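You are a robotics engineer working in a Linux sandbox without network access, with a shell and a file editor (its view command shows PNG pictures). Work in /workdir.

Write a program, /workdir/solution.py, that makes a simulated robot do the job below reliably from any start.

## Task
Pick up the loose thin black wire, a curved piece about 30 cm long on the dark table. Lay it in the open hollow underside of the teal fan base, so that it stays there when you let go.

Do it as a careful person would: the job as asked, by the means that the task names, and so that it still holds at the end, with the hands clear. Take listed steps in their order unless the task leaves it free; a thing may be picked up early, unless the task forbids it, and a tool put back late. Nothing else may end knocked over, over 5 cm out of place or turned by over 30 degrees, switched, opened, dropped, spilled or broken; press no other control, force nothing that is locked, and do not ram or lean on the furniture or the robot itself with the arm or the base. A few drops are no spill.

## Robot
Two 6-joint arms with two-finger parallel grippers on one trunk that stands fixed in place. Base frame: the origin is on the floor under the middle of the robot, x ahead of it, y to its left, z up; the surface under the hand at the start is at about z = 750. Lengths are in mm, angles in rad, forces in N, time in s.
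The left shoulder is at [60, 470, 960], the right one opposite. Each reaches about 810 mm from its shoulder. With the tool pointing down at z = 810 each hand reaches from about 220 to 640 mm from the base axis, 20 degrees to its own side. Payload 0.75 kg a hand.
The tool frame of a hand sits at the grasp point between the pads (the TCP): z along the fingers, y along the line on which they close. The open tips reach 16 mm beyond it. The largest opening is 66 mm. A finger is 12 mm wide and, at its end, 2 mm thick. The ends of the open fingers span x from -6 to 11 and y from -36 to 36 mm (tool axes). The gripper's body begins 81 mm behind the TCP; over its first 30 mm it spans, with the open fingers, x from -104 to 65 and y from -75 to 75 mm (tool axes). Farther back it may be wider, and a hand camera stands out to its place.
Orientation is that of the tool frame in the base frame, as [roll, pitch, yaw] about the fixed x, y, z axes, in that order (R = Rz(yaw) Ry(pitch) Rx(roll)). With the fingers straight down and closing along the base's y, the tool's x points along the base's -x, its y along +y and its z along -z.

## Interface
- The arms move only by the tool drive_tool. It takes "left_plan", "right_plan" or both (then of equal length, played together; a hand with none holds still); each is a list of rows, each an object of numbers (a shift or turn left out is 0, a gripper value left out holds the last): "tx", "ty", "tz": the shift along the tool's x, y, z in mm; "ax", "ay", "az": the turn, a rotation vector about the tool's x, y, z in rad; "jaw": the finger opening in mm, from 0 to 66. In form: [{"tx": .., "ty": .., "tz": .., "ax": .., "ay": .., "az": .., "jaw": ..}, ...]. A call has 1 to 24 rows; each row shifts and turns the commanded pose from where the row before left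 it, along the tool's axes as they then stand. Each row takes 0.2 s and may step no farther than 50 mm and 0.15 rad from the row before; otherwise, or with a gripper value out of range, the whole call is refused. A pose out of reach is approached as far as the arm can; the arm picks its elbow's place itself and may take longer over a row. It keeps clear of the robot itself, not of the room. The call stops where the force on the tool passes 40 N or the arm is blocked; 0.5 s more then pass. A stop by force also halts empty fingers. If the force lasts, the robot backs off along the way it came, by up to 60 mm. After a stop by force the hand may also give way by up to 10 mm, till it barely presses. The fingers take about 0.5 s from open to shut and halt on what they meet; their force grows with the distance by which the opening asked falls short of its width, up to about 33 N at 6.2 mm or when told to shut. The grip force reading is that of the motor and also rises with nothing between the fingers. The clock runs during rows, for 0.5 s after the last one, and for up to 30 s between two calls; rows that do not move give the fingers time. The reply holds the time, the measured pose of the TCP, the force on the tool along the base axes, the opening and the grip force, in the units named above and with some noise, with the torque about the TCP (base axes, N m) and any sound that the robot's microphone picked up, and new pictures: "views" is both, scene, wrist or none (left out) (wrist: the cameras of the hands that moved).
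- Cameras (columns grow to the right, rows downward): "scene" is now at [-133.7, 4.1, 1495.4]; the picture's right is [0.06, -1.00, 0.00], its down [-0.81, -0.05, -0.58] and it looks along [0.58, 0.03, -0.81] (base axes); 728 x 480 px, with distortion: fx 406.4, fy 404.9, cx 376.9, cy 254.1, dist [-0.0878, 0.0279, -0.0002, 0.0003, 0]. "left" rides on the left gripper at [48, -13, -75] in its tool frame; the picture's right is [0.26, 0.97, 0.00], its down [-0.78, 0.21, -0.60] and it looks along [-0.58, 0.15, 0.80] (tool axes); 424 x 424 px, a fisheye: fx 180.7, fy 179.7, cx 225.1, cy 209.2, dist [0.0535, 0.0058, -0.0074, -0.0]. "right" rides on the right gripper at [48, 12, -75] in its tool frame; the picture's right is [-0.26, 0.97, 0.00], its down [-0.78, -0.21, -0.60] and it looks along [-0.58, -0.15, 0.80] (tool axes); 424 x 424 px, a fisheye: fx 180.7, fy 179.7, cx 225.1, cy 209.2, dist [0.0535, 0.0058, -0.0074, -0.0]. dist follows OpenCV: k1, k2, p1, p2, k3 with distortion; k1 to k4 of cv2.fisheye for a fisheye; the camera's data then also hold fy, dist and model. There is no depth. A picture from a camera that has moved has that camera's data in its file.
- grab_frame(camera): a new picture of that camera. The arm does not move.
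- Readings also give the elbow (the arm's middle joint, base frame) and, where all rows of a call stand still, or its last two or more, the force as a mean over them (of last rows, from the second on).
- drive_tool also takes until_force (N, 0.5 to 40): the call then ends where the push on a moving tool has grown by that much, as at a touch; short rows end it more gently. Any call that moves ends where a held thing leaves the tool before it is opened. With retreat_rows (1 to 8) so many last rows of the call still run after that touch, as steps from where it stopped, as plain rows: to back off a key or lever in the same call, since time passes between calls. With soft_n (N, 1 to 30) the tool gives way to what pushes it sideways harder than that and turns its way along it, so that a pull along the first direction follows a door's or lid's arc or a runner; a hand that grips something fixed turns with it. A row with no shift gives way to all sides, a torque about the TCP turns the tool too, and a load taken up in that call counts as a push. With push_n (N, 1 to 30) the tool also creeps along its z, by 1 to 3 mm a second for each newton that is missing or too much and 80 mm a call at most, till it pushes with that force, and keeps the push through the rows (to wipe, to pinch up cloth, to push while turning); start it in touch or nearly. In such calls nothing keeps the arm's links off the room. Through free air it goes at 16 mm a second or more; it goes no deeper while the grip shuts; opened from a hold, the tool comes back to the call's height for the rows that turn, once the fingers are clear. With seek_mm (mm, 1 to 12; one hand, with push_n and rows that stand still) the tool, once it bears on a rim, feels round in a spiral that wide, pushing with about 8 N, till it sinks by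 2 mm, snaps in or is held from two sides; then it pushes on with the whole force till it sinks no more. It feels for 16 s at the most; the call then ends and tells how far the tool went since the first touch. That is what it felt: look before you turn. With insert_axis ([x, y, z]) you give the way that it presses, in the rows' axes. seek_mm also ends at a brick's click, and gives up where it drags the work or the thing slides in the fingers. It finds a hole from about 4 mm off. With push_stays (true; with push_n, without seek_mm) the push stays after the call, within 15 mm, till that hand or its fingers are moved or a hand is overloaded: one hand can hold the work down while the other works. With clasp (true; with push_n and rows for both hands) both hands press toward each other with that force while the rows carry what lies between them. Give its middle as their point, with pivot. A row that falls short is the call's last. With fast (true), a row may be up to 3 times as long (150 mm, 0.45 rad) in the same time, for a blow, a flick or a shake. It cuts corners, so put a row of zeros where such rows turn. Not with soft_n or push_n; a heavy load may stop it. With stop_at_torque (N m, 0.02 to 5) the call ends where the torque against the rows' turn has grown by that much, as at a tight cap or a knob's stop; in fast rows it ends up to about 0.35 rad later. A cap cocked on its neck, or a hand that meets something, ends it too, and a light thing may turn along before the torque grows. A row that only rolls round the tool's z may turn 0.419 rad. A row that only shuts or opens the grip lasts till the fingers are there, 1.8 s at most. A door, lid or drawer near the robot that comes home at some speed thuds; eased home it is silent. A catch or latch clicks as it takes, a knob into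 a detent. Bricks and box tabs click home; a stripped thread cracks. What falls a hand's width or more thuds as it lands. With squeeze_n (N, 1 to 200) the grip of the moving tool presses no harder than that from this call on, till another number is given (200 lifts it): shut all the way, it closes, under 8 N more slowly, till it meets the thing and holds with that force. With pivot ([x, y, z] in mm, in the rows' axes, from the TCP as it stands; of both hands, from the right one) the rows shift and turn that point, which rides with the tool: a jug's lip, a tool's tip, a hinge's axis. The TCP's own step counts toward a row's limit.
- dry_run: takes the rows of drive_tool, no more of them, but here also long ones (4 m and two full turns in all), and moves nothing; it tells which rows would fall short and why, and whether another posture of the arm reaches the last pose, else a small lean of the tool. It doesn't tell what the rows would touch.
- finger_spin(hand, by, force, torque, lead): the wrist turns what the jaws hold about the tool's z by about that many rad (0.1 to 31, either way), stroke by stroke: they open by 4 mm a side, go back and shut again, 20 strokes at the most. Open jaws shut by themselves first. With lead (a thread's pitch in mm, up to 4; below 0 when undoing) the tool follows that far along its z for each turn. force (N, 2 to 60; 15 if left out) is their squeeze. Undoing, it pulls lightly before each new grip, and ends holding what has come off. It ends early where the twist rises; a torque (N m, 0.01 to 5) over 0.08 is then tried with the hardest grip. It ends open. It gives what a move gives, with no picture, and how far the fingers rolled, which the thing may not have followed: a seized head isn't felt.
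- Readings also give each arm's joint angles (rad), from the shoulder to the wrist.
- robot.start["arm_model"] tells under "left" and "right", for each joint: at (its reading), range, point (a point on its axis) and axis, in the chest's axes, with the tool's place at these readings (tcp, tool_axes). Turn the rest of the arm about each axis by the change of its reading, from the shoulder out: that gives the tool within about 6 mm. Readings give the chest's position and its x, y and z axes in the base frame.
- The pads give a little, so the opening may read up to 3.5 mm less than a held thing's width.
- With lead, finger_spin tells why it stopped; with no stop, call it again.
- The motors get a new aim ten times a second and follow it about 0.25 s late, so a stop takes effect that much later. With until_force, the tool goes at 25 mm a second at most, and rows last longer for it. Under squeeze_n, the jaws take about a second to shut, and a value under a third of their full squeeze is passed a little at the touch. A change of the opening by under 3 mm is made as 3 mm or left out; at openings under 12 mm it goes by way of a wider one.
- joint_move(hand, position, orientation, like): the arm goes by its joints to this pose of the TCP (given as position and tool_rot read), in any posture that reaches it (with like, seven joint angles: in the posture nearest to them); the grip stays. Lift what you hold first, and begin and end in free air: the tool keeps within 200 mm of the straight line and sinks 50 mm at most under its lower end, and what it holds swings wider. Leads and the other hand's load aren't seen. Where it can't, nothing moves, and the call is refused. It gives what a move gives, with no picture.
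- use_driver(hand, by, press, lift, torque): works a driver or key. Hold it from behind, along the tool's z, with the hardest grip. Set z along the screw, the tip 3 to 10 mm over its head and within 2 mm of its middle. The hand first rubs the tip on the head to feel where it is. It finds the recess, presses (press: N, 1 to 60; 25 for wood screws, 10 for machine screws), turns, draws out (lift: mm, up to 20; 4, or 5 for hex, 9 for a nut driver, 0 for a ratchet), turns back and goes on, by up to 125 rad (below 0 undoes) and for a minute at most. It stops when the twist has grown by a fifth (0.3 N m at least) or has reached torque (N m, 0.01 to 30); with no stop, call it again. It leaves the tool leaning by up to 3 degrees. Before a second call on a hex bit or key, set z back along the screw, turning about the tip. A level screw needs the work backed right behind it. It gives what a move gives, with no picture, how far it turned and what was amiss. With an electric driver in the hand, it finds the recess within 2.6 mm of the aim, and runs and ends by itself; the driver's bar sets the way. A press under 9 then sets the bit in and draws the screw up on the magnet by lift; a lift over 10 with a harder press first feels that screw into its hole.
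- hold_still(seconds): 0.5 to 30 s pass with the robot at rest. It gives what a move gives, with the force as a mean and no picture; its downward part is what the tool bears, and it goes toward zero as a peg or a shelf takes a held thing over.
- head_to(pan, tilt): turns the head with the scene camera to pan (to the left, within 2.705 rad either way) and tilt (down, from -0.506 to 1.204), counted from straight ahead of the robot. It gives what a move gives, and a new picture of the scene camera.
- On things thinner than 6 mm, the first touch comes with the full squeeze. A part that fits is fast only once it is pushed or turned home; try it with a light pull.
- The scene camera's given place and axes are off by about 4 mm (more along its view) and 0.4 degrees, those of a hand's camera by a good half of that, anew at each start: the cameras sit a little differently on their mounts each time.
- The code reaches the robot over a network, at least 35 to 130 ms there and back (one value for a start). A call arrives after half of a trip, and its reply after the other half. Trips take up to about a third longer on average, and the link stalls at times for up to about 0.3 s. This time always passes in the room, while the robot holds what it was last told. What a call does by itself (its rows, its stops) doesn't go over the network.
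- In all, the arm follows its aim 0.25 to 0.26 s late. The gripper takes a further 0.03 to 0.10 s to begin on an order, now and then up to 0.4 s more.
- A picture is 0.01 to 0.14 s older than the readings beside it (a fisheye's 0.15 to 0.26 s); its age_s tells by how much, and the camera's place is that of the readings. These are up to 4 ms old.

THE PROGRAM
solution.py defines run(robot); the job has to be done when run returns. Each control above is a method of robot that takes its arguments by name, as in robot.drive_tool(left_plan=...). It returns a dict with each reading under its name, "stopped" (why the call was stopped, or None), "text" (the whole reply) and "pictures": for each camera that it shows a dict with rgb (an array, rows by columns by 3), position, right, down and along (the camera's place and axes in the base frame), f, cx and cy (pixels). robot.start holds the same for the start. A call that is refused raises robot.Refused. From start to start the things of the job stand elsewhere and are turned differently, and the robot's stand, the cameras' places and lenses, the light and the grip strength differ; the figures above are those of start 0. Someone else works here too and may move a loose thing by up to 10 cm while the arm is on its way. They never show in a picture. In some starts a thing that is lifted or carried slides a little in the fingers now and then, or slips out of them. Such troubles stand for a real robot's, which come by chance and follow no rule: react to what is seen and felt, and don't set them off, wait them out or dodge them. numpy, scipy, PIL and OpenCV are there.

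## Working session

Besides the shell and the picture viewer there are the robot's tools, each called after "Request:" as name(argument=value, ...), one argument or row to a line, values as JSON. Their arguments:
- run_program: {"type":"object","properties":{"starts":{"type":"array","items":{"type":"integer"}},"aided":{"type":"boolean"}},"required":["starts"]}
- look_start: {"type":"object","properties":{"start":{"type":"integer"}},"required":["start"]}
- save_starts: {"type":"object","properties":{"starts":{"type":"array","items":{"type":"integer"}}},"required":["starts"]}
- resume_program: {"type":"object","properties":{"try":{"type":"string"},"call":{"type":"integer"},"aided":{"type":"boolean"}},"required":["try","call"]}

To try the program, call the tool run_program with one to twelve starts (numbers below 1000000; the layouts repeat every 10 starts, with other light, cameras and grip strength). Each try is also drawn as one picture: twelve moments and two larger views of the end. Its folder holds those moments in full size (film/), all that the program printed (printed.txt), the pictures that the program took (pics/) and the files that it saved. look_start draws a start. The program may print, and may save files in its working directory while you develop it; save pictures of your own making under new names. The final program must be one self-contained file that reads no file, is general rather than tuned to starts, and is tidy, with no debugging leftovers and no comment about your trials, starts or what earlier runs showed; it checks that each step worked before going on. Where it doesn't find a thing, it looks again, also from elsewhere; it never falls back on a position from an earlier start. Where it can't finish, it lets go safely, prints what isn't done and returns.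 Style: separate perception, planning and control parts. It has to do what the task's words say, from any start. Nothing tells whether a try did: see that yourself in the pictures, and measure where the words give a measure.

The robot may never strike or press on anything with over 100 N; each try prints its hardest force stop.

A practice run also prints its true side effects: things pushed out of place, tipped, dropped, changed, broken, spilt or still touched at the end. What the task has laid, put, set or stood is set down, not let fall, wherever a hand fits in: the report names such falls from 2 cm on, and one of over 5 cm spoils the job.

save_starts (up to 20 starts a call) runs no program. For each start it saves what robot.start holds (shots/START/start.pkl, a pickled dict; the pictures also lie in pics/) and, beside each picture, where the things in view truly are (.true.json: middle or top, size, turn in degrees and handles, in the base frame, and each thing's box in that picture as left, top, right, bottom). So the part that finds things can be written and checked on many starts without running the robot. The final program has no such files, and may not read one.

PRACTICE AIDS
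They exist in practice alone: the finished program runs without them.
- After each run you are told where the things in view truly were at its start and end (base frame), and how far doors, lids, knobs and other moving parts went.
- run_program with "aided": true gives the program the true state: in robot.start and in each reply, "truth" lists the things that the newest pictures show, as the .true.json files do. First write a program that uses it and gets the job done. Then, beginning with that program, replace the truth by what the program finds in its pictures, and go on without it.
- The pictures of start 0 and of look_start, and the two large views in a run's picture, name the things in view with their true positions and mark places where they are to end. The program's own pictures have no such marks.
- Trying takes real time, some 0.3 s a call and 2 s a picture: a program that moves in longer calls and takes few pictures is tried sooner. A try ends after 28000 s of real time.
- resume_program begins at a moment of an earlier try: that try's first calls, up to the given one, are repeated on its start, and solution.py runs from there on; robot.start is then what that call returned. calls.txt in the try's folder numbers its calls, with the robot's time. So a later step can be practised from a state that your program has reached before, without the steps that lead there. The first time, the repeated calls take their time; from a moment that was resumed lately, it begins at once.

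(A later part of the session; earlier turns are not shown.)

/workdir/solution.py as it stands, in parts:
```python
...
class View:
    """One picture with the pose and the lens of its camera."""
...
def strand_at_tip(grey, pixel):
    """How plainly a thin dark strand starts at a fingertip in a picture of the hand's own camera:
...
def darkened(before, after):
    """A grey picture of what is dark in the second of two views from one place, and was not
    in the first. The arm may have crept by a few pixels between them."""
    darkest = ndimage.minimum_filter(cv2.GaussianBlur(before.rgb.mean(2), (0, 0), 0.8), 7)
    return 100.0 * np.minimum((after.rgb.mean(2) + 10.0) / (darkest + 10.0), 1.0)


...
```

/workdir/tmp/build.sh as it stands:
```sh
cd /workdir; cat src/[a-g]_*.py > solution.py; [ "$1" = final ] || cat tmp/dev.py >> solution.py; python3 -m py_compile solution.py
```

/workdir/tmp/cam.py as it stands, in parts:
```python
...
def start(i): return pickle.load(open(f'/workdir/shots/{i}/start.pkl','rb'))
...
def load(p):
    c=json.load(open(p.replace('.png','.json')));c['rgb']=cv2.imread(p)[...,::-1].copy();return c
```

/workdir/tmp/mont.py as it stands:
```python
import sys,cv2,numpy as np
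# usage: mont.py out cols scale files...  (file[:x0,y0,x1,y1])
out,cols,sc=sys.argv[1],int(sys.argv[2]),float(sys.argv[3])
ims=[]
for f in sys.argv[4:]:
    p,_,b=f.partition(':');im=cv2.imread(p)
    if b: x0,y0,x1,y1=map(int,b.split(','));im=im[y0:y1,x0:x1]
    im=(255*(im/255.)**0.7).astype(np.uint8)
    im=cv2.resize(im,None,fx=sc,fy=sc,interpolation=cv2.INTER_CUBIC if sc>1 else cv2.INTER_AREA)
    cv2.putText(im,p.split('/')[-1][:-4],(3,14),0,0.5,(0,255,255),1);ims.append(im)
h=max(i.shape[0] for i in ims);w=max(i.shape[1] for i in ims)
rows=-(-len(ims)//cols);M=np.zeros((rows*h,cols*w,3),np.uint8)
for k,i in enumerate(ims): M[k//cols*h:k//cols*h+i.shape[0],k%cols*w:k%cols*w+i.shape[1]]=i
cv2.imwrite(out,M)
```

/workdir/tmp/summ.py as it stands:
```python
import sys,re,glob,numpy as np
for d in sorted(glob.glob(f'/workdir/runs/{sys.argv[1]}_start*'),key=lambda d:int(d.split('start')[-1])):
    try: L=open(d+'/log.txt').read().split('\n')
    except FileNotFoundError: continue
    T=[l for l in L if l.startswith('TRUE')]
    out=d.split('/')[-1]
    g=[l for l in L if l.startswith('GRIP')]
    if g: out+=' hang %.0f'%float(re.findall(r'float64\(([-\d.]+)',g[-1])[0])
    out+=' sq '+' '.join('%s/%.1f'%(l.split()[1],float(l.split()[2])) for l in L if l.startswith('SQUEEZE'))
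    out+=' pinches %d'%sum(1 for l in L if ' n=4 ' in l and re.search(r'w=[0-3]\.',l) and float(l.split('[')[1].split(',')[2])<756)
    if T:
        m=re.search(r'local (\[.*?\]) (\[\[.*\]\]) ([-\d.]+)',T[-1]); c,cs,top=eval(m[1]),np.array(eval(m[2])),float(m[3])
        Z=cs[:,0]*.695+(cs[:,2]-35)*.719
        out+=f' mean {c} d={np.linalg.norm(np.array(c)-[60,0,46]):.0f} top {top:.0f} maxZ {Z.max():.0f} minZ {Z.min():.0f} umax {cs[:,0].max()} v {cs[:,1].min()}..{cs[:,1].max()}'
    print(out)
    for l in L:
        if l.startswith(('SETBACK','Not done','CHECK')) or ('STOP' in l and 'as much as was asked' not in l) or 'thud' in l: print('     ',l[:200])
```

Request:
run_program(
  starts=[91,92,93,95,96,97,98,99],
  aided=true,
)

```text
start 91: the program ran to its end; ended at 430 s after 278 calls; force stops 0; side effects: none; picture: runs/021_start91/film.png
truly, at the start (base frame, mm): black wire middle [300.0, 183.0, 751.0]; fan base middle [535.0, 103.0, 785.0], turned 172.0 degrees; speed switch middle [449.0, 119.0, 789.0], turned 172.0 degrees; pliers middle [371.0, 592.0, 758.0], turned 0.0 degrees
truly, at the end (base frame, mm): black wire middle [428.0, 138.0, 773.0]; fan base middle [535.0, 103.0, 785.0], turned 172.0 degrees; pliers middle [371.0, 592.0, 758.0], turned 0.0 degrees; insulating tape middle [540.0, 560.0, 759.0], turned -90.0 degrees; yellow screwdriver middle [624.0, -468.0, 758.0], turned -51.0 degrees; capacitor middle [669.0, -492.0, 761.0], turned -14.0 degrees; paint brush middle [610.0, 655.0, 757.0], turned 7.0 degrees
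truly, parts that move: high key slides from 0 (shut) to 6 (open) mm: -0 at the start, -0 to -0 on the way, -0 at the end; medium key slides from 0 (shut) to 6 (open) mm: -0 at the start, -0 to -0 on the way, -0 at the end; low key slides from 0 (shut) to 6 (open) mm: -0 at the start, -0 to -0 on the way, -0 at the end; off key slides from 0 (shut) to 6 (open) mm: -0 at the start, -0 to -0 on the way, -0 at the end
SETBACK the wire slipped out of the fingers
SETBACK the wire is not where it was seen
SETBACK the wire is not where it was seen
SETBACK the wire is not where it was seen

start 92: the program ran to its end; ended at 186 s after 117 calls; force stops 0; side effects: none; picture: runs/021_start92/film.png
truly, at the start (base frame, mm): black wire middle [300.0, 233.0, 751.0]; fan base middle [474.0, 188.0, 785.0], turned -176.0 degrees; speed switch middle [387.0, 186.0, 789.0], turned -176.0 degrees; pliers middle [371.0, 642.0, 758.0], turned 0.0 degrees
truly, at the end (base frame, mm): black wire middle [386.0, 158.0, 788.0]; fan base middle [474.0, 188.0, 785.0], turned -176.0 degrees; pliers middle [371.0, 642.0, 758.0], turned 0.0 degrees; insulating tape middle [540.0, 610.0, 759.0], turned -90.0 degrees; yellow screwdriver middle [624.0, -418.0, 758.0], turned -51.0 degrees; speed switch middle [387.0, 186.0, 789.0], turned -176.0 degrees; capacitor middle [669.0, -442.0, 761.0], turned -14.0 degrees
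truly, parts that move: off key slides from 0 (shut) to 6 (open) mm: -0 at the start, -0 to -0 on the way, -0 at the end; low key slides from 0 (shut) to 6 (open) mm: -0 at the start, -0 to -0 on the way, -0 at the end; medium key slides from 0 (shut) to 6 (open) mm: -0 at the start, -0 to -0 on the way, -0 at the end; high key slides from 0 (shut) to 6 (open) mm: -0 at the start, -0 to -0 on the way, -0 at the end
SETBACK the wire slipped out of the fingers

start 93: the program ran to its end; ended at 266 s after 165 calls; force stops 0; side effects: black wire on the floor; black tape was pushed out of place; black tape is still touched; picture: runs/021_start93/film.png
truly, at the start (base frame, mm): black wire middle [300.0, 183.0, 751.0]; fan base middle [547.0, 141.0, 785.0], turned -176.0 degrees; speed switch middle [460.0, 138.0, 789.0], turned -176.0 degrees; insulating tape middle [540.0, 560.0, 759.0], turned -90.0 degrees; pliers middle [371.0, 592.0, 758.0], turned 0.0 degrees; front cover middle [678.0, -144.0, 765.0], turned -74.0 degrees
truly, at the end (base frame, mm): fan base middle [547.0, 141.0, 785.0], turned -176.0 degrees; insulating tape middle [356.0, 496.0, 1062.0], turned -39.0 degrees; pliers middle [371.0, 592.0, 758.0], turned 0.0 degrees; yellow screwdriver middle [624.0, -468.0, 758.0], turned -51.0 degrees; capacitor middle [669.0, -492.0, 761.0], turned -14.0 degrees; paint brush middle [610.0, 655.0, 757.0], turned 7.0 degrees
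truly, parts that move: high key slides from 0 (shut) to 6 (open) mm: -0 at the start, -0 to -0 on the way, -0 at the end; medium key slides from 0 (shut) to 6 (open) mm: -0 at the start, -0 to -0 on the way, -0 at the end; low key slides from 0 (shut) to 6 (open) mm: -0 at the start, -0 to -0 on the way, -0 at the end; off key slides from 0 (shut) to 6 (open) mm: -0 at the start, -0 to -0 on the way, -0 at the end; top spares chest drawer slides from 0 (shut) to 315 (open) mm: 0 at the start, 0 to 0 on the way, 0 at the end
SETBACK the wire slipped out of the fingers
SETBACK the wire is not where it was seen
Not done: the wire is not known to lie in the fan base, because the fingers do not open.

start 95: the program ran to its end; ended at 176 s after 112 calls; force stops 0; side effects: none; picture: runs/021_start95/film.png
truly, at the start (base frame, mm): black wire middle [250.0, 233.0, 751.0]; fan base middle [481.0, 188.0, 785.0], turned 166.0 degrees; yellow screwdriver middle [574.0, -418.0, 758.0], turned -51.0 degrees; pliers middle [321.0, 642.0, 758.0], turned 0.0 degrees; insulating tape middle [490.0, 610.0, 759.0], turned -90.0 degrees; capacitor middle [619.0, -442.0, 761.0], turned -14.0 degrees; speed switch middle [397.0, 212.0, 789.0], turned 166.0 degrees; guard nut middle [703.0, -525.0, 757.0], turned -90.0 degrees; paint brush middle [560.0, 705.0, 757.0], turned 7.0 degrees; bottom plate middle [721.0, -642.0, 798.0], turned -83.0 degrees; rear guard middle [704.0, -687.0, 815.0], turned -90.0 degrees
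truly, at the end (base frame, mm): black wire middle [391.0, 242.0, 778.0]; fan base middle [481.0, 188.0, 785.0], turned 166.0 degrees; yellow screwdriver middle [574.0, -418.0, 758.0], turned -51.0 degrees; pliers middle [321.0, 642.0, 758.0], turned 0.0 degrees; capacitor middle [619.0, -442.0, 761.0], turned -14.0 degrees; insulating tape middle [490.0, 610.0, 759.0], turned -90.0 degrees; high key middle [417.0, 236.0, 770.0], slid to -0.0 (shut 0.0, open 6.0); speed switch middle [397.0, 212.0, 789.0], turned 166.0 degrees; medium key middle [412.0, 218.0, 770.0], slid to -0.0 (shut 0.0, open 6.0); guard nut middle [703.0, -525.0, 757.0], turned -90.0 degrees; low key middle [408.0, 200.0, 770.0], slid to -0.0 (shut 0.0, open 6.0); paint brush middle [560.0, 705.0, 757.0], turned 7.0 degrees; off key middle [404.0, 182.0, 770.0], slid to -0.0 (shut 0.0, open 6.0); bottom plate middle [721.0, -642.0, 798.0], turned -83.0 degrees; rear guard middle [704.0, -687.0, 815.0], turned -90.0 degrees; swing knob middle [616.0, -185.0, 758.0], turned -95.0 degrees
truly, parts that move: medium key slides from 0 (shut) to 6 (open) mm: -0 at the start, -0 to -0 on the way, -0 at the end; high key slides from 0 (shut) to 6 (open) mm: -0 at the start, -0 to -0 on the way, -0 at the end; off key slides from 0 (shut) to 6 (open) mm: -0 at the start, -0 to -0 on the way, -0 at the end; low key slides from 0 (shut) to 6 (open) mm: -0 at the start, -0 to -0 on the way, -0 at the end
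SETBACK the wire slipped out of the fingers

start 96: the program ran to its end; ended at 316 s after 210 calls; force stops 0; side effects: none; picture: runs/021_start96/film.png
truly, at the start (base frame, mm): black wire middle [250.0, 183.0, 751.0]; fan base middle [476.0, 138.0, 785.0], turned -7.0 degrees; speed switch middle [562.0, 124.0, 789.0], turned -7.0 degrees; pliers middle [321.0, 592.0, 758.0], turned 0.0 degrees; insulating tape middle [490.0, 560.0, 759.0], turned -90.0 degrees
truly, at the end (base frame, mm): black wire middle [565.0, 113.0, 778.0]; fan base middle [476.0, 138.0, 785.0], turned -7.0 degrees; pliers middle [321.0, 592.0, 758.0], turned 0.0 degrees; insulating tape middle [490.0, 560.0, 759.0], turned -90.0 degrees; yellow screwdriver middle [574.0, -468.0, 758.0], turned -51.0 degrees; capacitor middle [619.0, -492.0, 761.0], turned -14.0 degrees; paint brush middle [560.0, 655.0, 757.0], turned 7.0 degrees
truly, parts that move: off key slides from 0 (shut) to 6 (open) mm: -0 at the start, -0 to -0 on the way, -0 at the end; low key slides from 0 (shut) to 6 (open) mm: -0 at the start, -0 to -0 on the way, -0 at the end; medium key slides from 0 (shut) to 6 (open) mm: -0 at the start, -0 to -0 on the way, -0 at the end; high key slides from 0 (shut) to 6 (open) mm: -0 at the start, -0 to -0 on the way, -0 at the end
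SETBACK the wire slipped out of the fingers

start 97: the program ran to its end; ended at 209 s after 146 calls; force stops 0; side effects: none; picture: runs/021_start97/film.png
truly, at the start (base frame, mm): black wire middle [250.0, 183.0, 751.0]; fan base middle [428.0, 46.0, 785.0], turned 83.0 degrees; speed switch middle [442.0, 132.0, 789.0], turned 83.0 degrees
truly, at the end (base frame, mm): black wire middle [425.0, 134.0, 789.0]; fan base middle [428.0, 46.0, 785.0], turned 83.0 degrees; pliers middle [321.0, 592.0, 758.0], turned 0.0 degrees; insulating tape middle [490.0, 560.0, 759.0], turned -90.0 degrees; yellow screwdriver middle [574.0, -468.0, 758.0], turned -51.0 degrees; capacitor middle [619.0, -492.0, 761.0], turned -14.0 degrees; paint brush middle [560.0, 655.0, 757.0], turned 7.0 degrees
truly, parts that move: high key slides from 0 (shut) to 6 (open) mm: -0 at the start, -0 to -0 on the way, -0 at the end; medium key slides from 0 (shut) to 6 (open) mm: -0 at the start, -0 to -0 on the way, -0 at the end; low key slides from 0 (shut) to 6 (open) mm: -0 at the start, -0 to -0 on the way, -0 at the end; off key slides from 0 (shut) to 6 (open) mm: -0 at the start, -0 to -0 on the way, -0 at the end
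SETBACK the wire slipped out of the fingers

start 98: the program ran to its end; ended at 205 s after 130 calls; force stops 0; side effects: none; picture: runs/021_start98/film.png
truly, at the start (base frame, mm): black wire middle [250.0, 283.0, 751.0]; fan base middle [473.0, 180.0, 785.0], turned -89.0 degrees; yellow screwdriver middle [574.0, -368.0, 758.0], turned -51.0 degrees; capacitor middle [619.0, -392.0, 761.0], turned -14.0 degrees; capacitor lead middle [679.0, -404.0, 755.0]; capacitor lead middle [678.0, -386.0, 755.0]; guard nut middle [703.0, -475.0, 757.0], turned -90.0 degrees; rear guard middle [704.0, -637.0, 815.0], turned -90.0 degrees; bottom plate middle [721.0, -592.0, 798.0], turned -83.0 degrees; pliers middle [321.0, 692.0, 758.0], turned 0.0 degrees; front guard middle [704.0, -637.0, 786.0], turned -90.0 degrees; white motor lead middle [700.0, -284.0, 762.0]
truly, at the end (base frame, mm): black wire middle [502.0, 95.0, 787.0]; fan base middle [473.0, 180.0, 785.0], turned -89.0 degrees; yellow screwdriver middle [574.0, -368.0, 758.0], turned -51.0 degrees; capacitor middle [619.0, -392.0, 761.0], turned -14.0 degrees; pliers middle [321.0, 692.0, 758.0], turned 0.0 degrees; insulating tape middle [490.0, 660.0, 759.0], turned -90.0 degrees; capacitor lead middle [678.0, -386.0, 755.0]; guard nut middle [703.0, -475.0, 757.0], turned -90.0 degrees; rear guard middle [704.0, -637.0, 815.0], turned -90.0 degrees; bottom plate middle [721.0, -592.0, 798.0], turned -83.0 degrees; front guard middle [704.0, -637.0, 786.0], turned -90.0 degrees; white motor lead middle [700.0, -284.0, 762.0]
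truly, parts that move: high key slides from 0 (shut) to 6 (open) mm: -0 at the start, -0 to -0 on the way, -0 at the end; medium key slides from 0 (shut) to 6 (open) mm: -0 at the start, -0 to -0 on the way, -0 at the end; low key slides from 0 (shut) to 6 (open) mm: -0 at the start, -0 to -0 on the way, -0 at the end; off key slides from 0 (shut) to 6 (open) mm: -0 at the start, -0 to -0 on the way, -0 at the end; crank wheel turns from 0 (shut) to 360 (open) degrees: 0 at the start, 0 to 0 on the way, 0 at the end
SETBACK the wire slipped out of the fingers

start 99: the program ran to its end; ended at 242 s after 146 calls; force stops 0; side effects: black wire is still touched; picture: runs/021_start99/film.png
truly, at the start (base frame, mm): black wire middle [250.0, 283.0, 751.0]; fan base middle [516.0, 193.0, 785.0], turned 3.0 degrees; front cover middle [628.0, -44.0, 765.0], turned -74.0 degrees; swing knob middle [616.0, -135.0, 758.0], turned -95.0 degrees
truly, at the end (base frame, mm): black wire middle [346.0, 474.0, 943.0]; fan base middle [516.0, 193.0, 785.0], turned 3.0 degrees; pliers middle [321.0, 692.0, 758.0], turned 0.0 degrees; yellow screwdriver middle [574.0, -368.0, 758.0], turned -51.0 degrees; insulating tape middle [490.0, 660.0, 759.0], turned -90.0 degrees; capacitor middle [619.0, -392.0, 761.0], turned -14.0 degrees
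truly, parts that move: off key slides from 0 (shut) to 6 (open) mm: -0 at the start, -0 to -0 on the way, -0 at the end; low key slides from 0 (shut) to 6 (open) mm: -0 at the start, -0 to -0 on the way, -0 at the end; medium key slides from 0 (shut) to 6 (open) mm: -0 at the start, -0 to -0 on the way, -0 at the end; high key slides from 0 (shut) to 6 (open) mm: -0 at the start, -0 to -0 on the way, -0 at the end
SETBACK the wire slipped out of the fingers
Not done: the wire is not known to lie in the fan base, because the wire clings to a finger.
```

```bash
cd /workdir && python3 tmp/summ.py 021 | cut -c1-170; echo; grep -v "^TRUE" runs/021_start93/log.txt | tail -42 | cut -c1-170
```

```text
021_start91 hang 240 sq 1.6/2.8 1.6/0.6 0.6/-1.0 1.2/2.8 pinches 11 mean [111, -20, 23] d=59 top 55 maxZ 85 minZ 61 umax 135 v -69..35
      CHECK drop at 0.0 [ 280.  195. 1063.   -0.    0.   -2.]
      SETBACK the wire slipped out of the fingers
      SETBACK the wire is not where it was seen
      SETBACK the wire is not where it was seen
      SETBACK the wire is not where it was seen
      CHECK cling 0.009431673420800103
      CHECK table [(np.float64(4.7), [235.0, 275.0]), (np.float64(1.1), [680.0, 662.0])]
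021_start92 hang 268 sq 1.6/1.4 1.5/1.3 pinches 4 mean [90, 24, 38] d=39 top 58 maxZ 81 minZ 48 umax 136 v -7..61
      CHECK drop at 0.25 [ 303.  218. 1082.   -0.    0.   -2.]
      SETBACK the wire slipped out of the fingers
      CHECK cling 0.00977260536617703
      CHECK table [(np.float64(5.3), [245.0, 195.0]), (np.float64(1.9), [238.0, -232.0])]
021_start93 hang 261 sq 1.6/1.3 0.6/-1.0 pinches 1 mean [256, -139, -748] d=830 top -747 maxZ -343 minZ -432 umax 318 v -199..-99
      CHECK drop at 0.0 [ 267.  175. 1066.   -0.    0.   -2.]
      SETBACK the wire slipped out of the fingers
      SETBACK the wire is not where it was seen
      Not done: the wire is not known to lie in the fan base, because the fingers do not open.
021_start95 hang 171 sq 1.5/1.7 1.5/1.1 pinches 2 mean [100, -31, 28] d=54 top 51 maxZ 85 minZ 41 umax 137 v -80..16
      CHECK drop at 0.25 [ 2.820e+02  2.470e+02  1.096e+03 -0.000e+00  0.000e+00  1.000e+00]
      SETBACK the wire slipped out of the fingers
      CHECK cling 0.01799203289879693
      CHECK table [(np.float64(1.2), [733.0, -646.0]), (np.float64(0.4), [447.0, -469.0])]
021_start96 hang 213 sq 1.5/2.1 1.5/1.3 pinches 3 mean [91, -14, 28] d=38 top 61 maxZ 66 minZ 50 umax 117 v -56..39
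      CHECK drop at 0.0 [ 245.  220. 1074.    0.    0.   -2.]
      SETBACK the wire slipped out of the fingers
      CHECK cling 0.013969202836354574
      CHECK table [(np.float64(1.1), [738.0, -681.0]), (np.float64(0.9), [637.0, 656.0])]
021_start97 hang 213 sq 0.0/18.4 1.4/-1.0 2.2/2.3 pinches 3 mean [87, 14, 39] d=31 top 68 maxZ 64 minZ 48 umax 111 v -16..76
      CHECK drop at 0.25 [ 302.  226. 1171.   -0.    0.   -2.]
      SETBACK the wire slipped out of the fingers
        t=150.3 l n=4 [261.27, 263.21, 752.0, 0.01, -0.01, -0.07] F=[0.8, 1.1, -0.5] w=1.9 g=9.6 STOP stopped in row 3 (left hand): the held thing left the tool; the comm
      CHECK cling 0.017470399538675945
      CHECK table [(np.float64(1.0), [629.0, 656.0]), (np.float64(0.9), [717.0, -303.0])]
021_start98 hang 219 sq 1.7/0.7 1.7/1.2 pinches 3 mean [85, 28, 37] d=39 top 70 maxZ 66 minZ 46 umax 120 v -38..75
      CHECK drop at 0.45 [ 348.  223. 1082.   -0.    0.   -2.]
      SETBACK the wire slipped out of the fingers
      CHECK cling 0.008841315905253092
      CHECK table [(np.float64(1.0), [740.0, -622.0]), (np.float64(0.6), [686.0, -308.0])]
021_start99 hang 291 sq 1.6/3.0 1.3/1.7 pinches 2 mean [102, -14, 108] d=76 top 229 maxZ 176 minZ 61 umax 113 v -42..51
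      CHECK drop at 0.45 [ 398.  270. 1088.   -0.    0.   -2.]
      SETBACK the wire slipped out of the fingers
      CHECK cling 0.1977221676044994
      CHECK cling 0.1992264154056708
      CHECK cling 0.19596531117955843
      Not done: the wire is not known to lie in the fan base, because the wire clings to a finger.

  t=207.4 l n=5 [538.96, 375.2, 894.9, -0.0, 0.01, -0.2] F=[3.6, -1.2, 5.8] w=65.8 g=0.1  
WIRES 23 ['114/71/0.10', '168/58/0.11', '48/43/0.12', '67/26/0.13']
  t=209.5 l n=4 [535.22, 373.04, 983.11, 0.04, -0.0, -0.2] F=[-0.2, -0.5, -9.0] w=65.8 g=0.0  
  t=212.4 l n=11 [518.27, 478.64, 1020.4, 0.09, 0.28, 1.19] F=[-13.2, -2.5, -9.2] w=65.8 g=0.0  
  t=213.8 l n=4 [518.73, 477.97, 944.38, 0.08, 0.28, 1.2] F=[3.4, 0.6, 5.7] w=65.8 g=0.0  
WIRES 24 ['144/87/0.16', '83/58/0.08', '106/61/0.06', '109/12/0.09']
  t=215.6 l n=3 [519.8, 477.56, 999.3, 0.09, 0.28, 1.2] F=[-17.3, -1.8, -8.6] w=65.8 g=0.1  
  t=217.7 l n=7 [573.0, 574.34, 1014.8, -0.01, 0.01, 0.4] F=[-29.3, -6.8, -11.2] w=65.8 g=0.0  
  t=219.3 l n=5 [574.19, 581.52, 886.1, 0.01, 0.0, 0.4] F=[14.4, 2.1, 3.4] w=65.8 g=0.0  
WIRES 25 ['128/86/0.13', '119/44/0.07', '66/18/0.08', '58/9/0.29']
GRIP [516.05 539.24 750.    -0.     0.    -0.81] (np.float64(260.89911086929607), -1) {1: np.float64(1.266437479978249), -1: np.float64(0.0)}
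  t=221.7 l n=5 [571.13, 579.32, 1015.1, -0.0, -0.0, 0.39] F=[-29.4, -6.0, -10.8] w=65.8 g=0.1  
  t=224.5 l n=10 [518.86, 540.79, 993.61, 0.03, 0.0, -0.8] F=[24.3, 3.3, 4.0] w=33.8 g=0.0  
  t=225.9 l n=4 [519.37, 540.09, 916.6, -0.02, -0.01, -0.81] F=[7.6, 1.2, 5.1] w=33.8 g=0.0  
  t=228.3 l n=8 [518.89, 539.76, 814.4, -0.02, -0.0, -0.81] F=[4.3, 1.3, 4.9] w=33.8 g=0.0  
SHIFT [0.9053588  1.46987825 0.        ]
  t=229.8 l n=3 [515.92, 539.27, 768.9, 0.0, 0.0, -0.8] F=[-0.8, -0.1, 7.6] w=33.8 g=0.3  
SHIFT [-0.00113969  0.49424081  0.        ]
  t=231.4 l n=1 [518.83, 540.51, 768.2, -0.01, -0.0, -0.81] F=[-6.2, -1.6, 15.3] w=17.2 g=0.1  
  t=232.2 l n=1 [519.39, 540.72, 767.9, -0.01, -0.0, -0.81] F=[-7.4, -2.2, 20.9] w=17.2 g=0.0  
  t=233.1 l n=1 [520.02, 540.97, 767.6, -0.01, 0.0, -0.81] F=[-20.2, -4.8, 23.7] w=16.8 g=0.0  
  t=233.9 l n=1 [520.44, 541.29, 767.4, -0.02, 0.0, -0.81] F=[-5.7, -2.9, 32.0] w=16.6 g=0.1  
  t=234.8 l n=1 [520.41, 541.29, 767.2, -0.01, -0.01, -0.81] F=[1.4, -2.4, 33.9] w=17.0 g=0.1  
  t=235.9 l n=8 [520.78, 541.17, 768.2, -0.02, -0.0, -0.8] F=[2.7, 0.5, 3.7] w=17.6 g=0.1 STOP stopped in row 2 (left hand): the force on the tool changed by as much as w
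  t=237.6 l n=4 [521.22, 542.05, 769.4, -0.02, -0.01, -0.8] F=[-6.7, -1.2, 1.0] w=1.2 g=0.0  
  t=239.0 l n=3 [521.19, 541.73, 769.4, -0.02, -0.01, -0.8] F=[-0.7, -0.6, 0.5] w=11.0 g=0.1  
  t=240.7 l n=4 [521.1, 541.49, 769.3, -0.02, -0.01, -0.8] F=[-3.0, -1.5, 0.2] w=2.2 g=0.1  
  t=242.1 l n=3 [521.3, 541.29, 769.4, -0.02, -0.01, -0.8] F=[-3.4, -0.7, -0.1] w=10.4 g=0.0  
  t=243.9 l n=4 [521.29, 542.22, 769.0, -0.02, -0.01, -0.81] F=[0.6, 0.4, 1.5] w=0.6 g=0.0  
  t=245.0 l n=2 [513.2, 539.35, 769.2, 0.02, 0.0, -0.8] F=[-2.1, -0.8, -4.6] w=0.6 g=0.1  
SQUEEZE 0.6 -1
  t=246.0 l n=2 [518.29, 540.89, 769.3, -0.01, 0.0, -0.81] F=[-5.2, -2.3, 0.9] w=0.6 g=0.1  
  t=246.8 l n=1 [521.94, 541.96, 769.1, -0.02, -0.0, -0.81] F=[1.4, 0.3, 4.3] w=0.6 g=0.1  
  t=247.9 l n=2 [520.08, 541.77, 765.7, -0.02, -0.0, -0.81] F=[3.9, 1.1, 7.3] w=0.4 g=0.0  
  t=254.1 l n=4 [519.38, 542.17, 764.8, -0.02, -0.0, -0.81] F=[6.7, 0.4, 9.1] w=27.2 g=0.1  
  t=255.6 l n=4 [519.38, 542.27, 764.9, -0.02, -0.0, -0.81] F=[6.3, -0.2, 9.6] w=27.2 g=0.0  
  t=257.0 l n=4 [519.4, 542.25, 764.9, -0.02, -0.0, -0.81] F=[5.0, 0.1, 9.4] w=27.2 g=0.1  
Not done: the wire is not known to lie in the fan base, because the fingers do not open.
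  t=261.1 l n=17 [508.53, 538.29, 873.13, 0.06, 0.01, -0.81] F=[-1.6, 0.5, -10.3] w=27.4 g=0.1  
  t=262.5 l n=4 [516.51, 539.16, 899.6, 0.01, 0.0, -0.81] F=[2.1, -0.8, -7.1] w=27.6 g=0.0  
  t=263.9 l n=4 [516.74, 539.87, 1009.3, -0.0, 0.0, -0.81] F=[0.7, -0.7, -9.1] w=27.6 g=0.2  
  t=266.0 l n=7 [360.75, 495.55, 1068.81, -0.03, -0.0, -0.01] F=[14.1, 1.0, 5.6] w=27.6 g=0.1  
```

```bash
cd /workdir && awk '/SETBACK/{f=1} f' runs/021_start99/log.txt | grep -v "^TRUE" | grep -nE "^[A-Z]|w=[0-3]\.|w=15" | cut -c1-150 | head -50; ls runs/021_start99/pics | grep left.png | tr '\n' ' '; ls runs/021_start93/dbg*
```

```text
1:SETBACK the wire slipped out of the fingers
2:  t=66.0 l n=1 [590.16, 203.01, 1090.98, -0.55, 0.48, 0.04] F=[-7.8, 4.5, -0.3] w=0.8 g=0.1  
3:  t=68.6 l n=10 [365.14, 487.65, 1051.1, 0.02, 0.02, 0.0] F=[13.9, 0.7, 3.2] w=0.8 g=0.0  
6:WIRES 3 ['119/116/0.11', '44/36/0.08', '43/15/0.08', '41/11/0.10']
11:WIRES 4 ['204/195/0.12', '50/34/0.06', '51/31/0.05', '33/33/0.05']
15:WIRES 5 ['132/131/0.10', '77/77/0.16', '54/54/0.15', '77/38/0.07']
19:WIRES 6 ['139/108/0.19', '102/47/0.07', '76/47/0.06', '39/25/0.07']
20:GRIP [410.04 345.41 750.     0.    -0.    -1.45] (np.float64(290.91794732024874), -1) {1: np.float64(9.070791815825672), -1: np.float64(0.0)}
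25:SHIFT [-14.17278527  -0.98988242   0.        ]
27:SHIFT [-1.51520718 -2.79633322  0.        ]
30:  t=128.2 l n=4 [388.74, 341.28, 750.8, 0.02, -0.01, -1.45] F=[4.4, -0.6, -1.5] w=0.0 g=26.3  
31:  t=133.9 l n=2 [388.67, 341.32, 750.9, 0.01, -0.01, -1.45] F=[3.6, -1.0, -1.1] w=1.3 g=1.9  
32:  t=135.6 l n=5 [388.15, 343.44, 769.6, 0.02, -0.01, -1.45] F=[-1.6, -0.3, -11.8] w=1.3 g=2.0  
33:  t=136.4 l n=1 [388.35, 343.44, 769.9, 0.02, -0.01, -1.45] F=[-0.3, -1.0, -10.7] w=1.3 g=1.8  
34:  t=137.2 l n=1 [388.67, 343.34, 770.1, 0.02, -0.01, -1.45] F=[0.0, -0.2, -10.3] w=1.3 g=1.8  
35:  t=138.0 l n=1 [388.67, 343.24, 770.3, 0.02, -0.01, -1.45] F=[0.7, -0.8, -9.6] w=1.3 g=1.6  
36:SQUEEZE 1.3 1.7333333333333334
37:  t=139.8 l n=6 [392.08, 342.67, 819.7, 0.0, 0.0, -1.45] F=[1.8, -1.0, -8.9] w=1.3 g=2.0  
38:  t=143.4 l n=15 [384.34, 348.13, 1193.21, -0.03, 0.02, -1.45] F=[-13.2, 5.4, -13.9] w=1.3 g=1.9  
39:  t=144.3 l n=1 [384.48, 347.83, 1193.91, -0.04, 0.02, -1.45] F=[-12.8, 6.1, -15.1] w=1.3 g=2.0  
40:  t=145.1 l n=1 [384.48, 347.83, 1194.01, -0.04, 0.02, -1.45] F=[-13.3, 5.4, -14.3] w=1.3 g=2.3  
41:  t=145.9 l n=1 [384.58, 347.73, 1194.11, -0.04, 0.02, -1.45] F=[-12.8, 5.3, -13.7] w=1.3 g=1.9  
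42:PLAN [521.03 199.18   6.33] [31.2  0.  35.4]
43:  t=153.7 l n=15 [582.22, 387.65, 1189.09, -0.58, 0.44, -0.41] F=[-4.6, -1.6, 0.2] w=1.3 g=2.7  
44:  t=156.1 l n=9 [600.59, 203.45, 1189.3, -0.83, 0.62, 0.06] F=[-15.8, 7.2, -7.5] w=1.3 g=1.5  
45:  t=157.0 l n=1 [600.99, 203.04, 1189.62, -0.83, 0.62, 0.06] F=[-15.2, 6.6, -7.4] w=1.3 g=2.0  
46:  t=157.8 l n=1 [601.1, 202.93, 1189.84, -0.83, 0.62, 0.06] F=[-14.1, 7.0, -6.3] w=1.3 g=1.8  
47:  t=158.6 l n=1 [601.08, 202.69, 1189.96, -0.83, 0.63, 0.05] F=[-12.8, 6.5, -5.9] w=1.3 g=2.3  
48:  t=160.8 l n=8 [613.24, 199.67, 1096.75, -0.62, 0.57, 0.05] F=[-19.1, 6.4, -7.9] w=1.3 g=2.2  
49:  t=161.7 l n=1 [613.44, 199.67, 1096.65, -0.62, 0.57, 0.05] F=[-14.6, 5.0, -5.1] w=1.3 g=2.2  
50:  t=162.5 l n=1 [613.54, 199.67, 1096.65, -0.62, 0.57, 0.05] F=[-13.3, 4.3, -4.1] w=1.3 g=1.8  
51:  t=163.3 l n=1 [613.64, 199.67, 1096.65, -0.62, 0.57, 0.05] F=[-12.6, 4.1, -3.4] w=1.3 g=2.5  
52:OFFSET (array([-1.1,  7.9,  1. ]), array([-4.1,  3.3,  3.4]))
53:  t=165.5 l n=8 [611.43, 199.06, 1050.39, -0.52, 0.52, -0.04] F=[-19.0, 6.7, -6.3] w=1.3 g=1.8  
54:  t=167.7 l n=8 [611.71, 194.65, 1006.03, -0.41, 0.5, -0.05] F=[-19.5, 6.5, -5.3] w=1.3 g=1.9  
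55:  t=169.9 l n=8 [612.09, 194.86, 963.41, -0.32, 0.47, -0.05] F=[-18.3, 6.1, -2.5] w=1.3 g=2.5  
56:  t=172.2 l n=8 [615.91, 199.89, 918.04, -0.3, 0.36, -0.07] F=[-8.3, 4.8, 2.4] w=1.3 g=1.9  
57:  t=174.6 l n=9 [617.41, 196.77, 869.35, -0.3, 0.26, -0.13] F=[-0.6, 1.0, 4.9] w=1.3 g=1.9  
58:  t=176.9 l n=9 [616.28, 197.66, 817.59, -0.28, 0.15, -0.16] F=[-21.1, 11.7, 1.7] w=1.3 g=1.8  
66:CHECK cling 0.1977221676044994
79:CHECK cling 0.1992264154056708
92:CHECK cling 0.19596531117955843
93:Not done: the wire is not known to lie in the fan base, because the wire clings to a finger.
000_left.png 009_left.png 018_left.png 020_left.png 043_left.png 055_left.png 061_left.png 067_left.png 072_left.png 080_left.png 082_left.png 103_left.png 108_left.png 120_left.png 128_left.png 130_left.png 137_left.png 145_left.png 147_left.png 154_left.png 162_left.png 164_left.png runs/021_start93/dbg01.png
runs/021_start93/dbg02.png
runs/021_start93/dbg03.png
runs/021_start93/dbg04.png
runs/021_start93/dbg05.png
runs/021_start93/dbg06.png
runs/021_start93/dbg07.png
runs/021_start93/dbg08.png
runs/021_start93/dbg09.png
runs/021_start93/dbg10.png
runs/021_start93/dbg11.png
runs/021_start93/dbg12.png
runs/021_start93/dbg13.png
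runs/021_start93/dbg14.png
runs/021_start93/dbg15.png
runs/021_start93/dbg16.png
runs/021_start93/dbg17.png
runs/021_start93/dbg18.png
runs/021_start93/dbg19.png
runs/021_start93/dbg20.png
runs/021_start93/dbg21.png
runs/021_start93/dbg22.png
runs/021_start93/dbg23.png
runs/021_start93/dbg24.png
runs/021_start93/dbg25.png
```

```bash
cd /workdir/runs && python3 ../tmp/mont.py ../tmp/m.png 4 2 021_start99/pics/120_left.png:110,60,330,230 021_start99/pics/128_left.png:110,60,330,230 021_start99/pics/130_left.png:110,60,330,230 021_start93/dbg25.png:110,60,330,230; grep -n "" 021_start99/calls.txt | sed -n '78,84p;104,112p'; for r in 018 020 021; do grep -h "as much as w" ${r}_start*/log.txt | sed 's/.*n=8 \[//' | awk -F, '{printf "%.0f ", $3}'; echo; done; grep -c "w=0.[0-4] g=[12][0-9]" 01[6-9]*/log.txt 02*/log.txt | grep -v ":0"
```

```text
78:78 138.0 s drive_tool
79:79 139.8 s drive_tool
80:80 143.4 s drive_tool
81:81 143.5 s grab_frame
82:82 144.3 s drive_tool
83:83 145.1 s drive_tool
84:84 145.9 s drive_tool
104:104 179.7 s drive_tool
105:105 181.8 s drive_tool
106:106 183.2 s drive_tool
107:107 185.2 s drive_tool
108:108 187.2 s drive_tool
109:109 187.3 s grab_frame
110:110 188.9 s drive_tool
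111:111 189.0 s grab_frame
112:112 189.9 s drive_tool
753 753 751 749 750 750 750 750 752 749 750 
753 749 751 750 752 750 750 751 750 751 751 
751 751 756 755 751 749 749 750 768 749 749 750 749 751 752 752 749 749 750 750 
016_start62/log.txt:1
016_start67/log.txt:1
017_start67/log.txt:1
017_start68/log.txt:2
021_start95/log.txt:1
021_start97/log.txt:12
021_start99/log.txt:1
```

View /workdir/tmp/m.png

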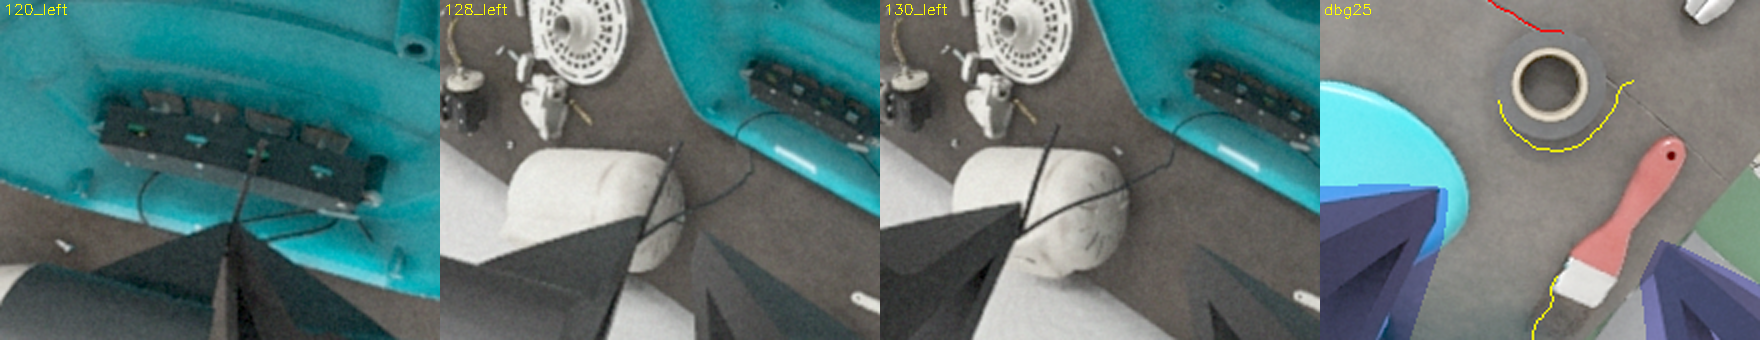

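```bash
cd /workdir && cat > tmp/hook_free.py <<'EOF'
def run(robot):
    st=dict(robot.start)
    import pickle
    s0=pickle.load(open('/workdir/shots/0/start.pkl','rb')) if False else None
    def d(rows,**k): return robot.drive_tool(left_plan=rows,**k)
    def view(): return View(robot.grab_frame(camera='left')['pictures']['left'])
    def check(name):
        d([{'jaw':16.0}]+[{}]*3);a=view();d([{'jaw':50.0}]+[{}]*3);b=view()
        g=darkened(a,b)
        _print(name,[round(strand_at_tip(g,np.array(p)),3) for p in ((182,168),(268,185))])
    check('start')
    for _ in range(3): d([{'jaw':5.0}]*3);d([{'jaw':66.0}]*3)
    check('flap')
    for _ in range(2): d([{'jaw':1.35}]*4);d([{'jaw':10.0}]*3)
    check('light')
    d([{'tz':-25},{'tz':25},{'tz':-25},{'tz':25},{'tz':-25},{'tz':25},{}],fast=True)
    check('shake z')
    d([{'ty':-20},{'ty':40},{'ty':-40},{'ty':40},{'ty':-40},{'ty':20},{}],fast=True)
    check('shake y')
    d([{'az':.4},{'az':-.4},{'az':-.4},{'az':.4},{'az':.4},{'az':-.4},{}])
    check('roll')
    for _ in range(3):
        d([{'jaw':0.0}]*4)
        check('hard')
EOF
sh tmp/build.sh; cat tmp/hook_free.py >> solution.py; python3 -m py_compile solution.py && echo ok
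```

```text
ok
```

Request:
resume_program(
  try="021_start99",
  call=111,
  aided=true,
)

```text
start 99: the program ran to its end; ended at 252 s after 52 calls; force stops 0; side effects: none; picture: runs/022_start99/film.png
truly, at the start (base frame, mm): black wire middle [250.0, 283.0, 751.0]; fan base middle [516.0, 193.0, 785.0], turned 3.0 degrees; front cover middle [628.0, -44.0, 765.0], turned -74.0 degrees; swing knob middle [616.0, -135.0, 758.0], turned -95.0 degrees
truly, at the end (base frame, mm): black wire middle [630.0, 203.0, 767.0]; fan base middle [516.0, 193.0, 785.0], turned 3.0 degrees; speed switch middle [603.0, 193.0, 789.0], turned 3.0 degrees; low key middle [590.0, 202.0, 770.0], slid to -0.0 (shut 0.0, open 6.0); off key middle [589.0, 220.0, 770.0], slid to -0.0 (shut 0.0, open 6.0); medium key middle [590.0, 184.0, 770.0], slid to -0.0 (shut 0.0, open 6.0); high key middle [591.0, 165.0, 770.0], slid to -0.0 (shut 0.0, open 6.0); motor cowl middle [781.0, 54.0, 811.0], turned 29.0 degrees; swing link middle [728.0, 346.0, 751.0], turned -65.0 degrees; steel screw dish middle [825.0, 335.0, 760.0], turned -90.0 degrees; front cover middle [628.0, -44.0, 765.0], turned -74.0 degrees; yellow screwdriver middle [574.0, -368.0, 758.0], turned -51.0 degrees; tilt joint middle [724.0, -83.0, 762.0], turned 89.0 degrees; plate screw middle [559.0, -99.0, 752.0], turned 171.0 degrees; wing bolt middle [690.0, -134.0, 755.0], turned -16.0 degrees; swing knob middle [616.0, -135.0, 758.0], turned -95.0 degrees
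truly, parts that move: crank wheel turns from 0 (shut) to 360 (open) degrees: 0 at the start, 0 to 0 on the way, 0 at the end; low key slides from 0 (shut) to 6 (open) mm: -0 at the start, -0 to -0 on the way, -0 at the end; off key slides from 0 (shut) to 6 (open) mm: -0 at the start, -0 to -0 on the way, -0 at the end; medium key slides from 0 (shut) to 6 (open) mm: -0 at the start, -0 to -0 on the way, -0 at the end; high key slides from 0 (shut) to 6 (open) mm: -0 at the start, -0 to -0 on the way, -0 at the end
start [np.float64(0.197), np.float64(0.033)]
flap [np.float64(0.194), np.float64(0.03)]
light [np.float64(0.199), np.float64(0.033)]
shake z [np.float64(0.195), np.float64(0.032)]
shake y [np.float64(0.2), np.float64(0.048)]
roll [np.float64(0.2), np.float64(0.043)]
hard [np.float64(0.189), np.float64(0.025)]
hard [np.float64(0.026), np.float64(0.008)]
hard [np.float64(0.023), np.float64(0.002)]
```

```bash
cd /workdir && grep -E "^(WIRES|GRIP|SHIFT|SETBACK|SQUEEZE)|^TRUE look (1[1-9]) " runs/021_start91/log.txt | cut -c1-130 | sed -n '7,48p'; cd runs; python3 ../tmp/mont.py ../tmp/m.png 4 1 021_start91/dbg0[3-9].png 021_start91/dbg10.png
```

```text
SETBACK the wire slipped out of the fingers
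WIRES 3 ['66/60/0.09', '27/1/0.04']
TRUE look 11 left [256.0, 196.0, 696.0] local [289, -53, -54] [[215, -132, 1], [215, -132, 1], [316, -25, -24], [280, -15, -181]] 
WIRES 4 ['118/106/0.06', '24/24/0.06', '54/11/0.06', '13/13/0.04']
TRUE look 12 scene [256.0, 196.0, 696.0] local [289, -53, -54] [[215, -132, 1], [215, -132, 1], [316, -25, -24], [280, -15, -181]]
WIRES 5 ['266/136/0.28', '122/122/0.11', '90/90/0.11', '70/26/0.13']
TRUE look 13 left [256.0, 196.0, 696.0] local [289, -53, -54] [[215, -132, 1], [215, -132, 1], [316, -25, -24], [280, -15, -181]] 
WIRES 6 ['238/180/0.11', '95/8/0.20', '33/6/0.12', '12/5/0.07']
TRUE look 14 left [256.0, 196.0, 696.0] local [289, -53, -54] [[215, -132, 1], [215, -132, 1], [316, -25, -24], [280, -15, -181]] 
WIRES 7 ['235/96/0.16', '40/40/0.04', '22/22/0.04', '8/0/0.04']
TRUE look 15 left [256.0, 196.0, 696.0] local [289, -53, -54] [[215, -132, 1], [215, -132, 1], [316, -25, -24], [280, -15, -181]] 
WIRES 8 ['118/118/0.11', '80/18/0.14', '15/0/0.06', '20/0/0.08']
TRUE look 16 left [256.0, 196.0, 696.0] local [289, -53, -54] [[215, -132, 1], [215, -132, 1], [316, -25, -24], [280, -15, -181]] 
WIRES 9 ['155/116/0.10', '75/18/0.19', '55/28/0.05', '10/10/0.04']
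GRIP [261.8  209.51 750.     0.     0.    -2.32] (np.float64(213.6909780114176), -1) {1: np.float64(1.678113024219848), -1: np.flo
TRUE look 17 scene [256.0, 196.0, 696.0] local [289, -53, -54] [[215, -132, 1], [215, -132, 1], [316, -25, -24], [280, -15, -181]]
TRUE look 18 left [256.0, 196.0, 696.0] local [289, -53, -54] [[215, -132, 1], [215, -132, 1], [316, -25, -24], [280, -15, -181]] 
SHIFT [0.37713846 1.02733828 0.        ]
TRUE look 19 left [256.0, 196.0, 696.0] local [289, -53, -54] [[215, -132, 1], [215, -132, 1], [316, -25, -24], [280, -15, -181]] 
SHIFT [ 0.77691391 -0.44706327  0.        ]
SQUEEZE 1.6 0.6333333333333333
SHIFT None
SETBACK the wire is not where it was seen
WIRES 10 ['18/0/0.04']
WIRES 11 ['176/146/0.11', '43/43/0.08', '43/28/0.07', '24/24/0.08']
WIRES 12 ['91/89/0.11', '28/14/0.06', '108/5/0.19', '13/13/0.04']
WIRES 13 ['88/87/0.11', '113/16/0.17', '14/14/0.04', '8/8/0.04']
WIRES 14 ['106/89/0.10', '121/30/0.22', '30/2/0.05', '7/1/0.05']
WIRES 15 ['163/83/0.17', '14/5/0.05', '32/0/0.05', '11/0/0.05']
GRIP [2.5482e+02 2.3028e+02 7.5000e+02 0.0000e+00 0.0000e+00 5.4000e-01] (np.float64(248.43601501212478), -1) {1: np.float64(1.253
SHIFT None
SETBACK the wire is not where it was seen
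WIRES 16 ['28/2/0.04', '8/0/0.04']
WIRES 17 ['187/187/0.11', '49/22/0.14', '34/34/0.07', '25/25/0.07']
WIRES 18 ['176/84/0.17', '12/12/0.04', '8/8/0.04', '9/2/0.06']
WIRES 19 ['149/93/0.11', '45/29/0.07', '99/13/0.20', '13/13/0.05']
WIRES 20 ['138/85/0.10', '117/27/0.26', '45/16/0.06', '10/10/0.04']
WIRES 21 ['160/74/0.16', '7/7/0.04', '16/3/0.08', '18/1/0.08']
GRIP [2.5161e+02 2.2535e+02 7.5000e+02 0.0000e+00 0.0000e+00 5.1000e-01] (np.float64(243.42406933967874), -1) {1: np.float64(1.653
SHIFT [ 1.50996612 -3.12769421  0.        ]
SHIFT None
SETBACK the wire is not where it was seen
```

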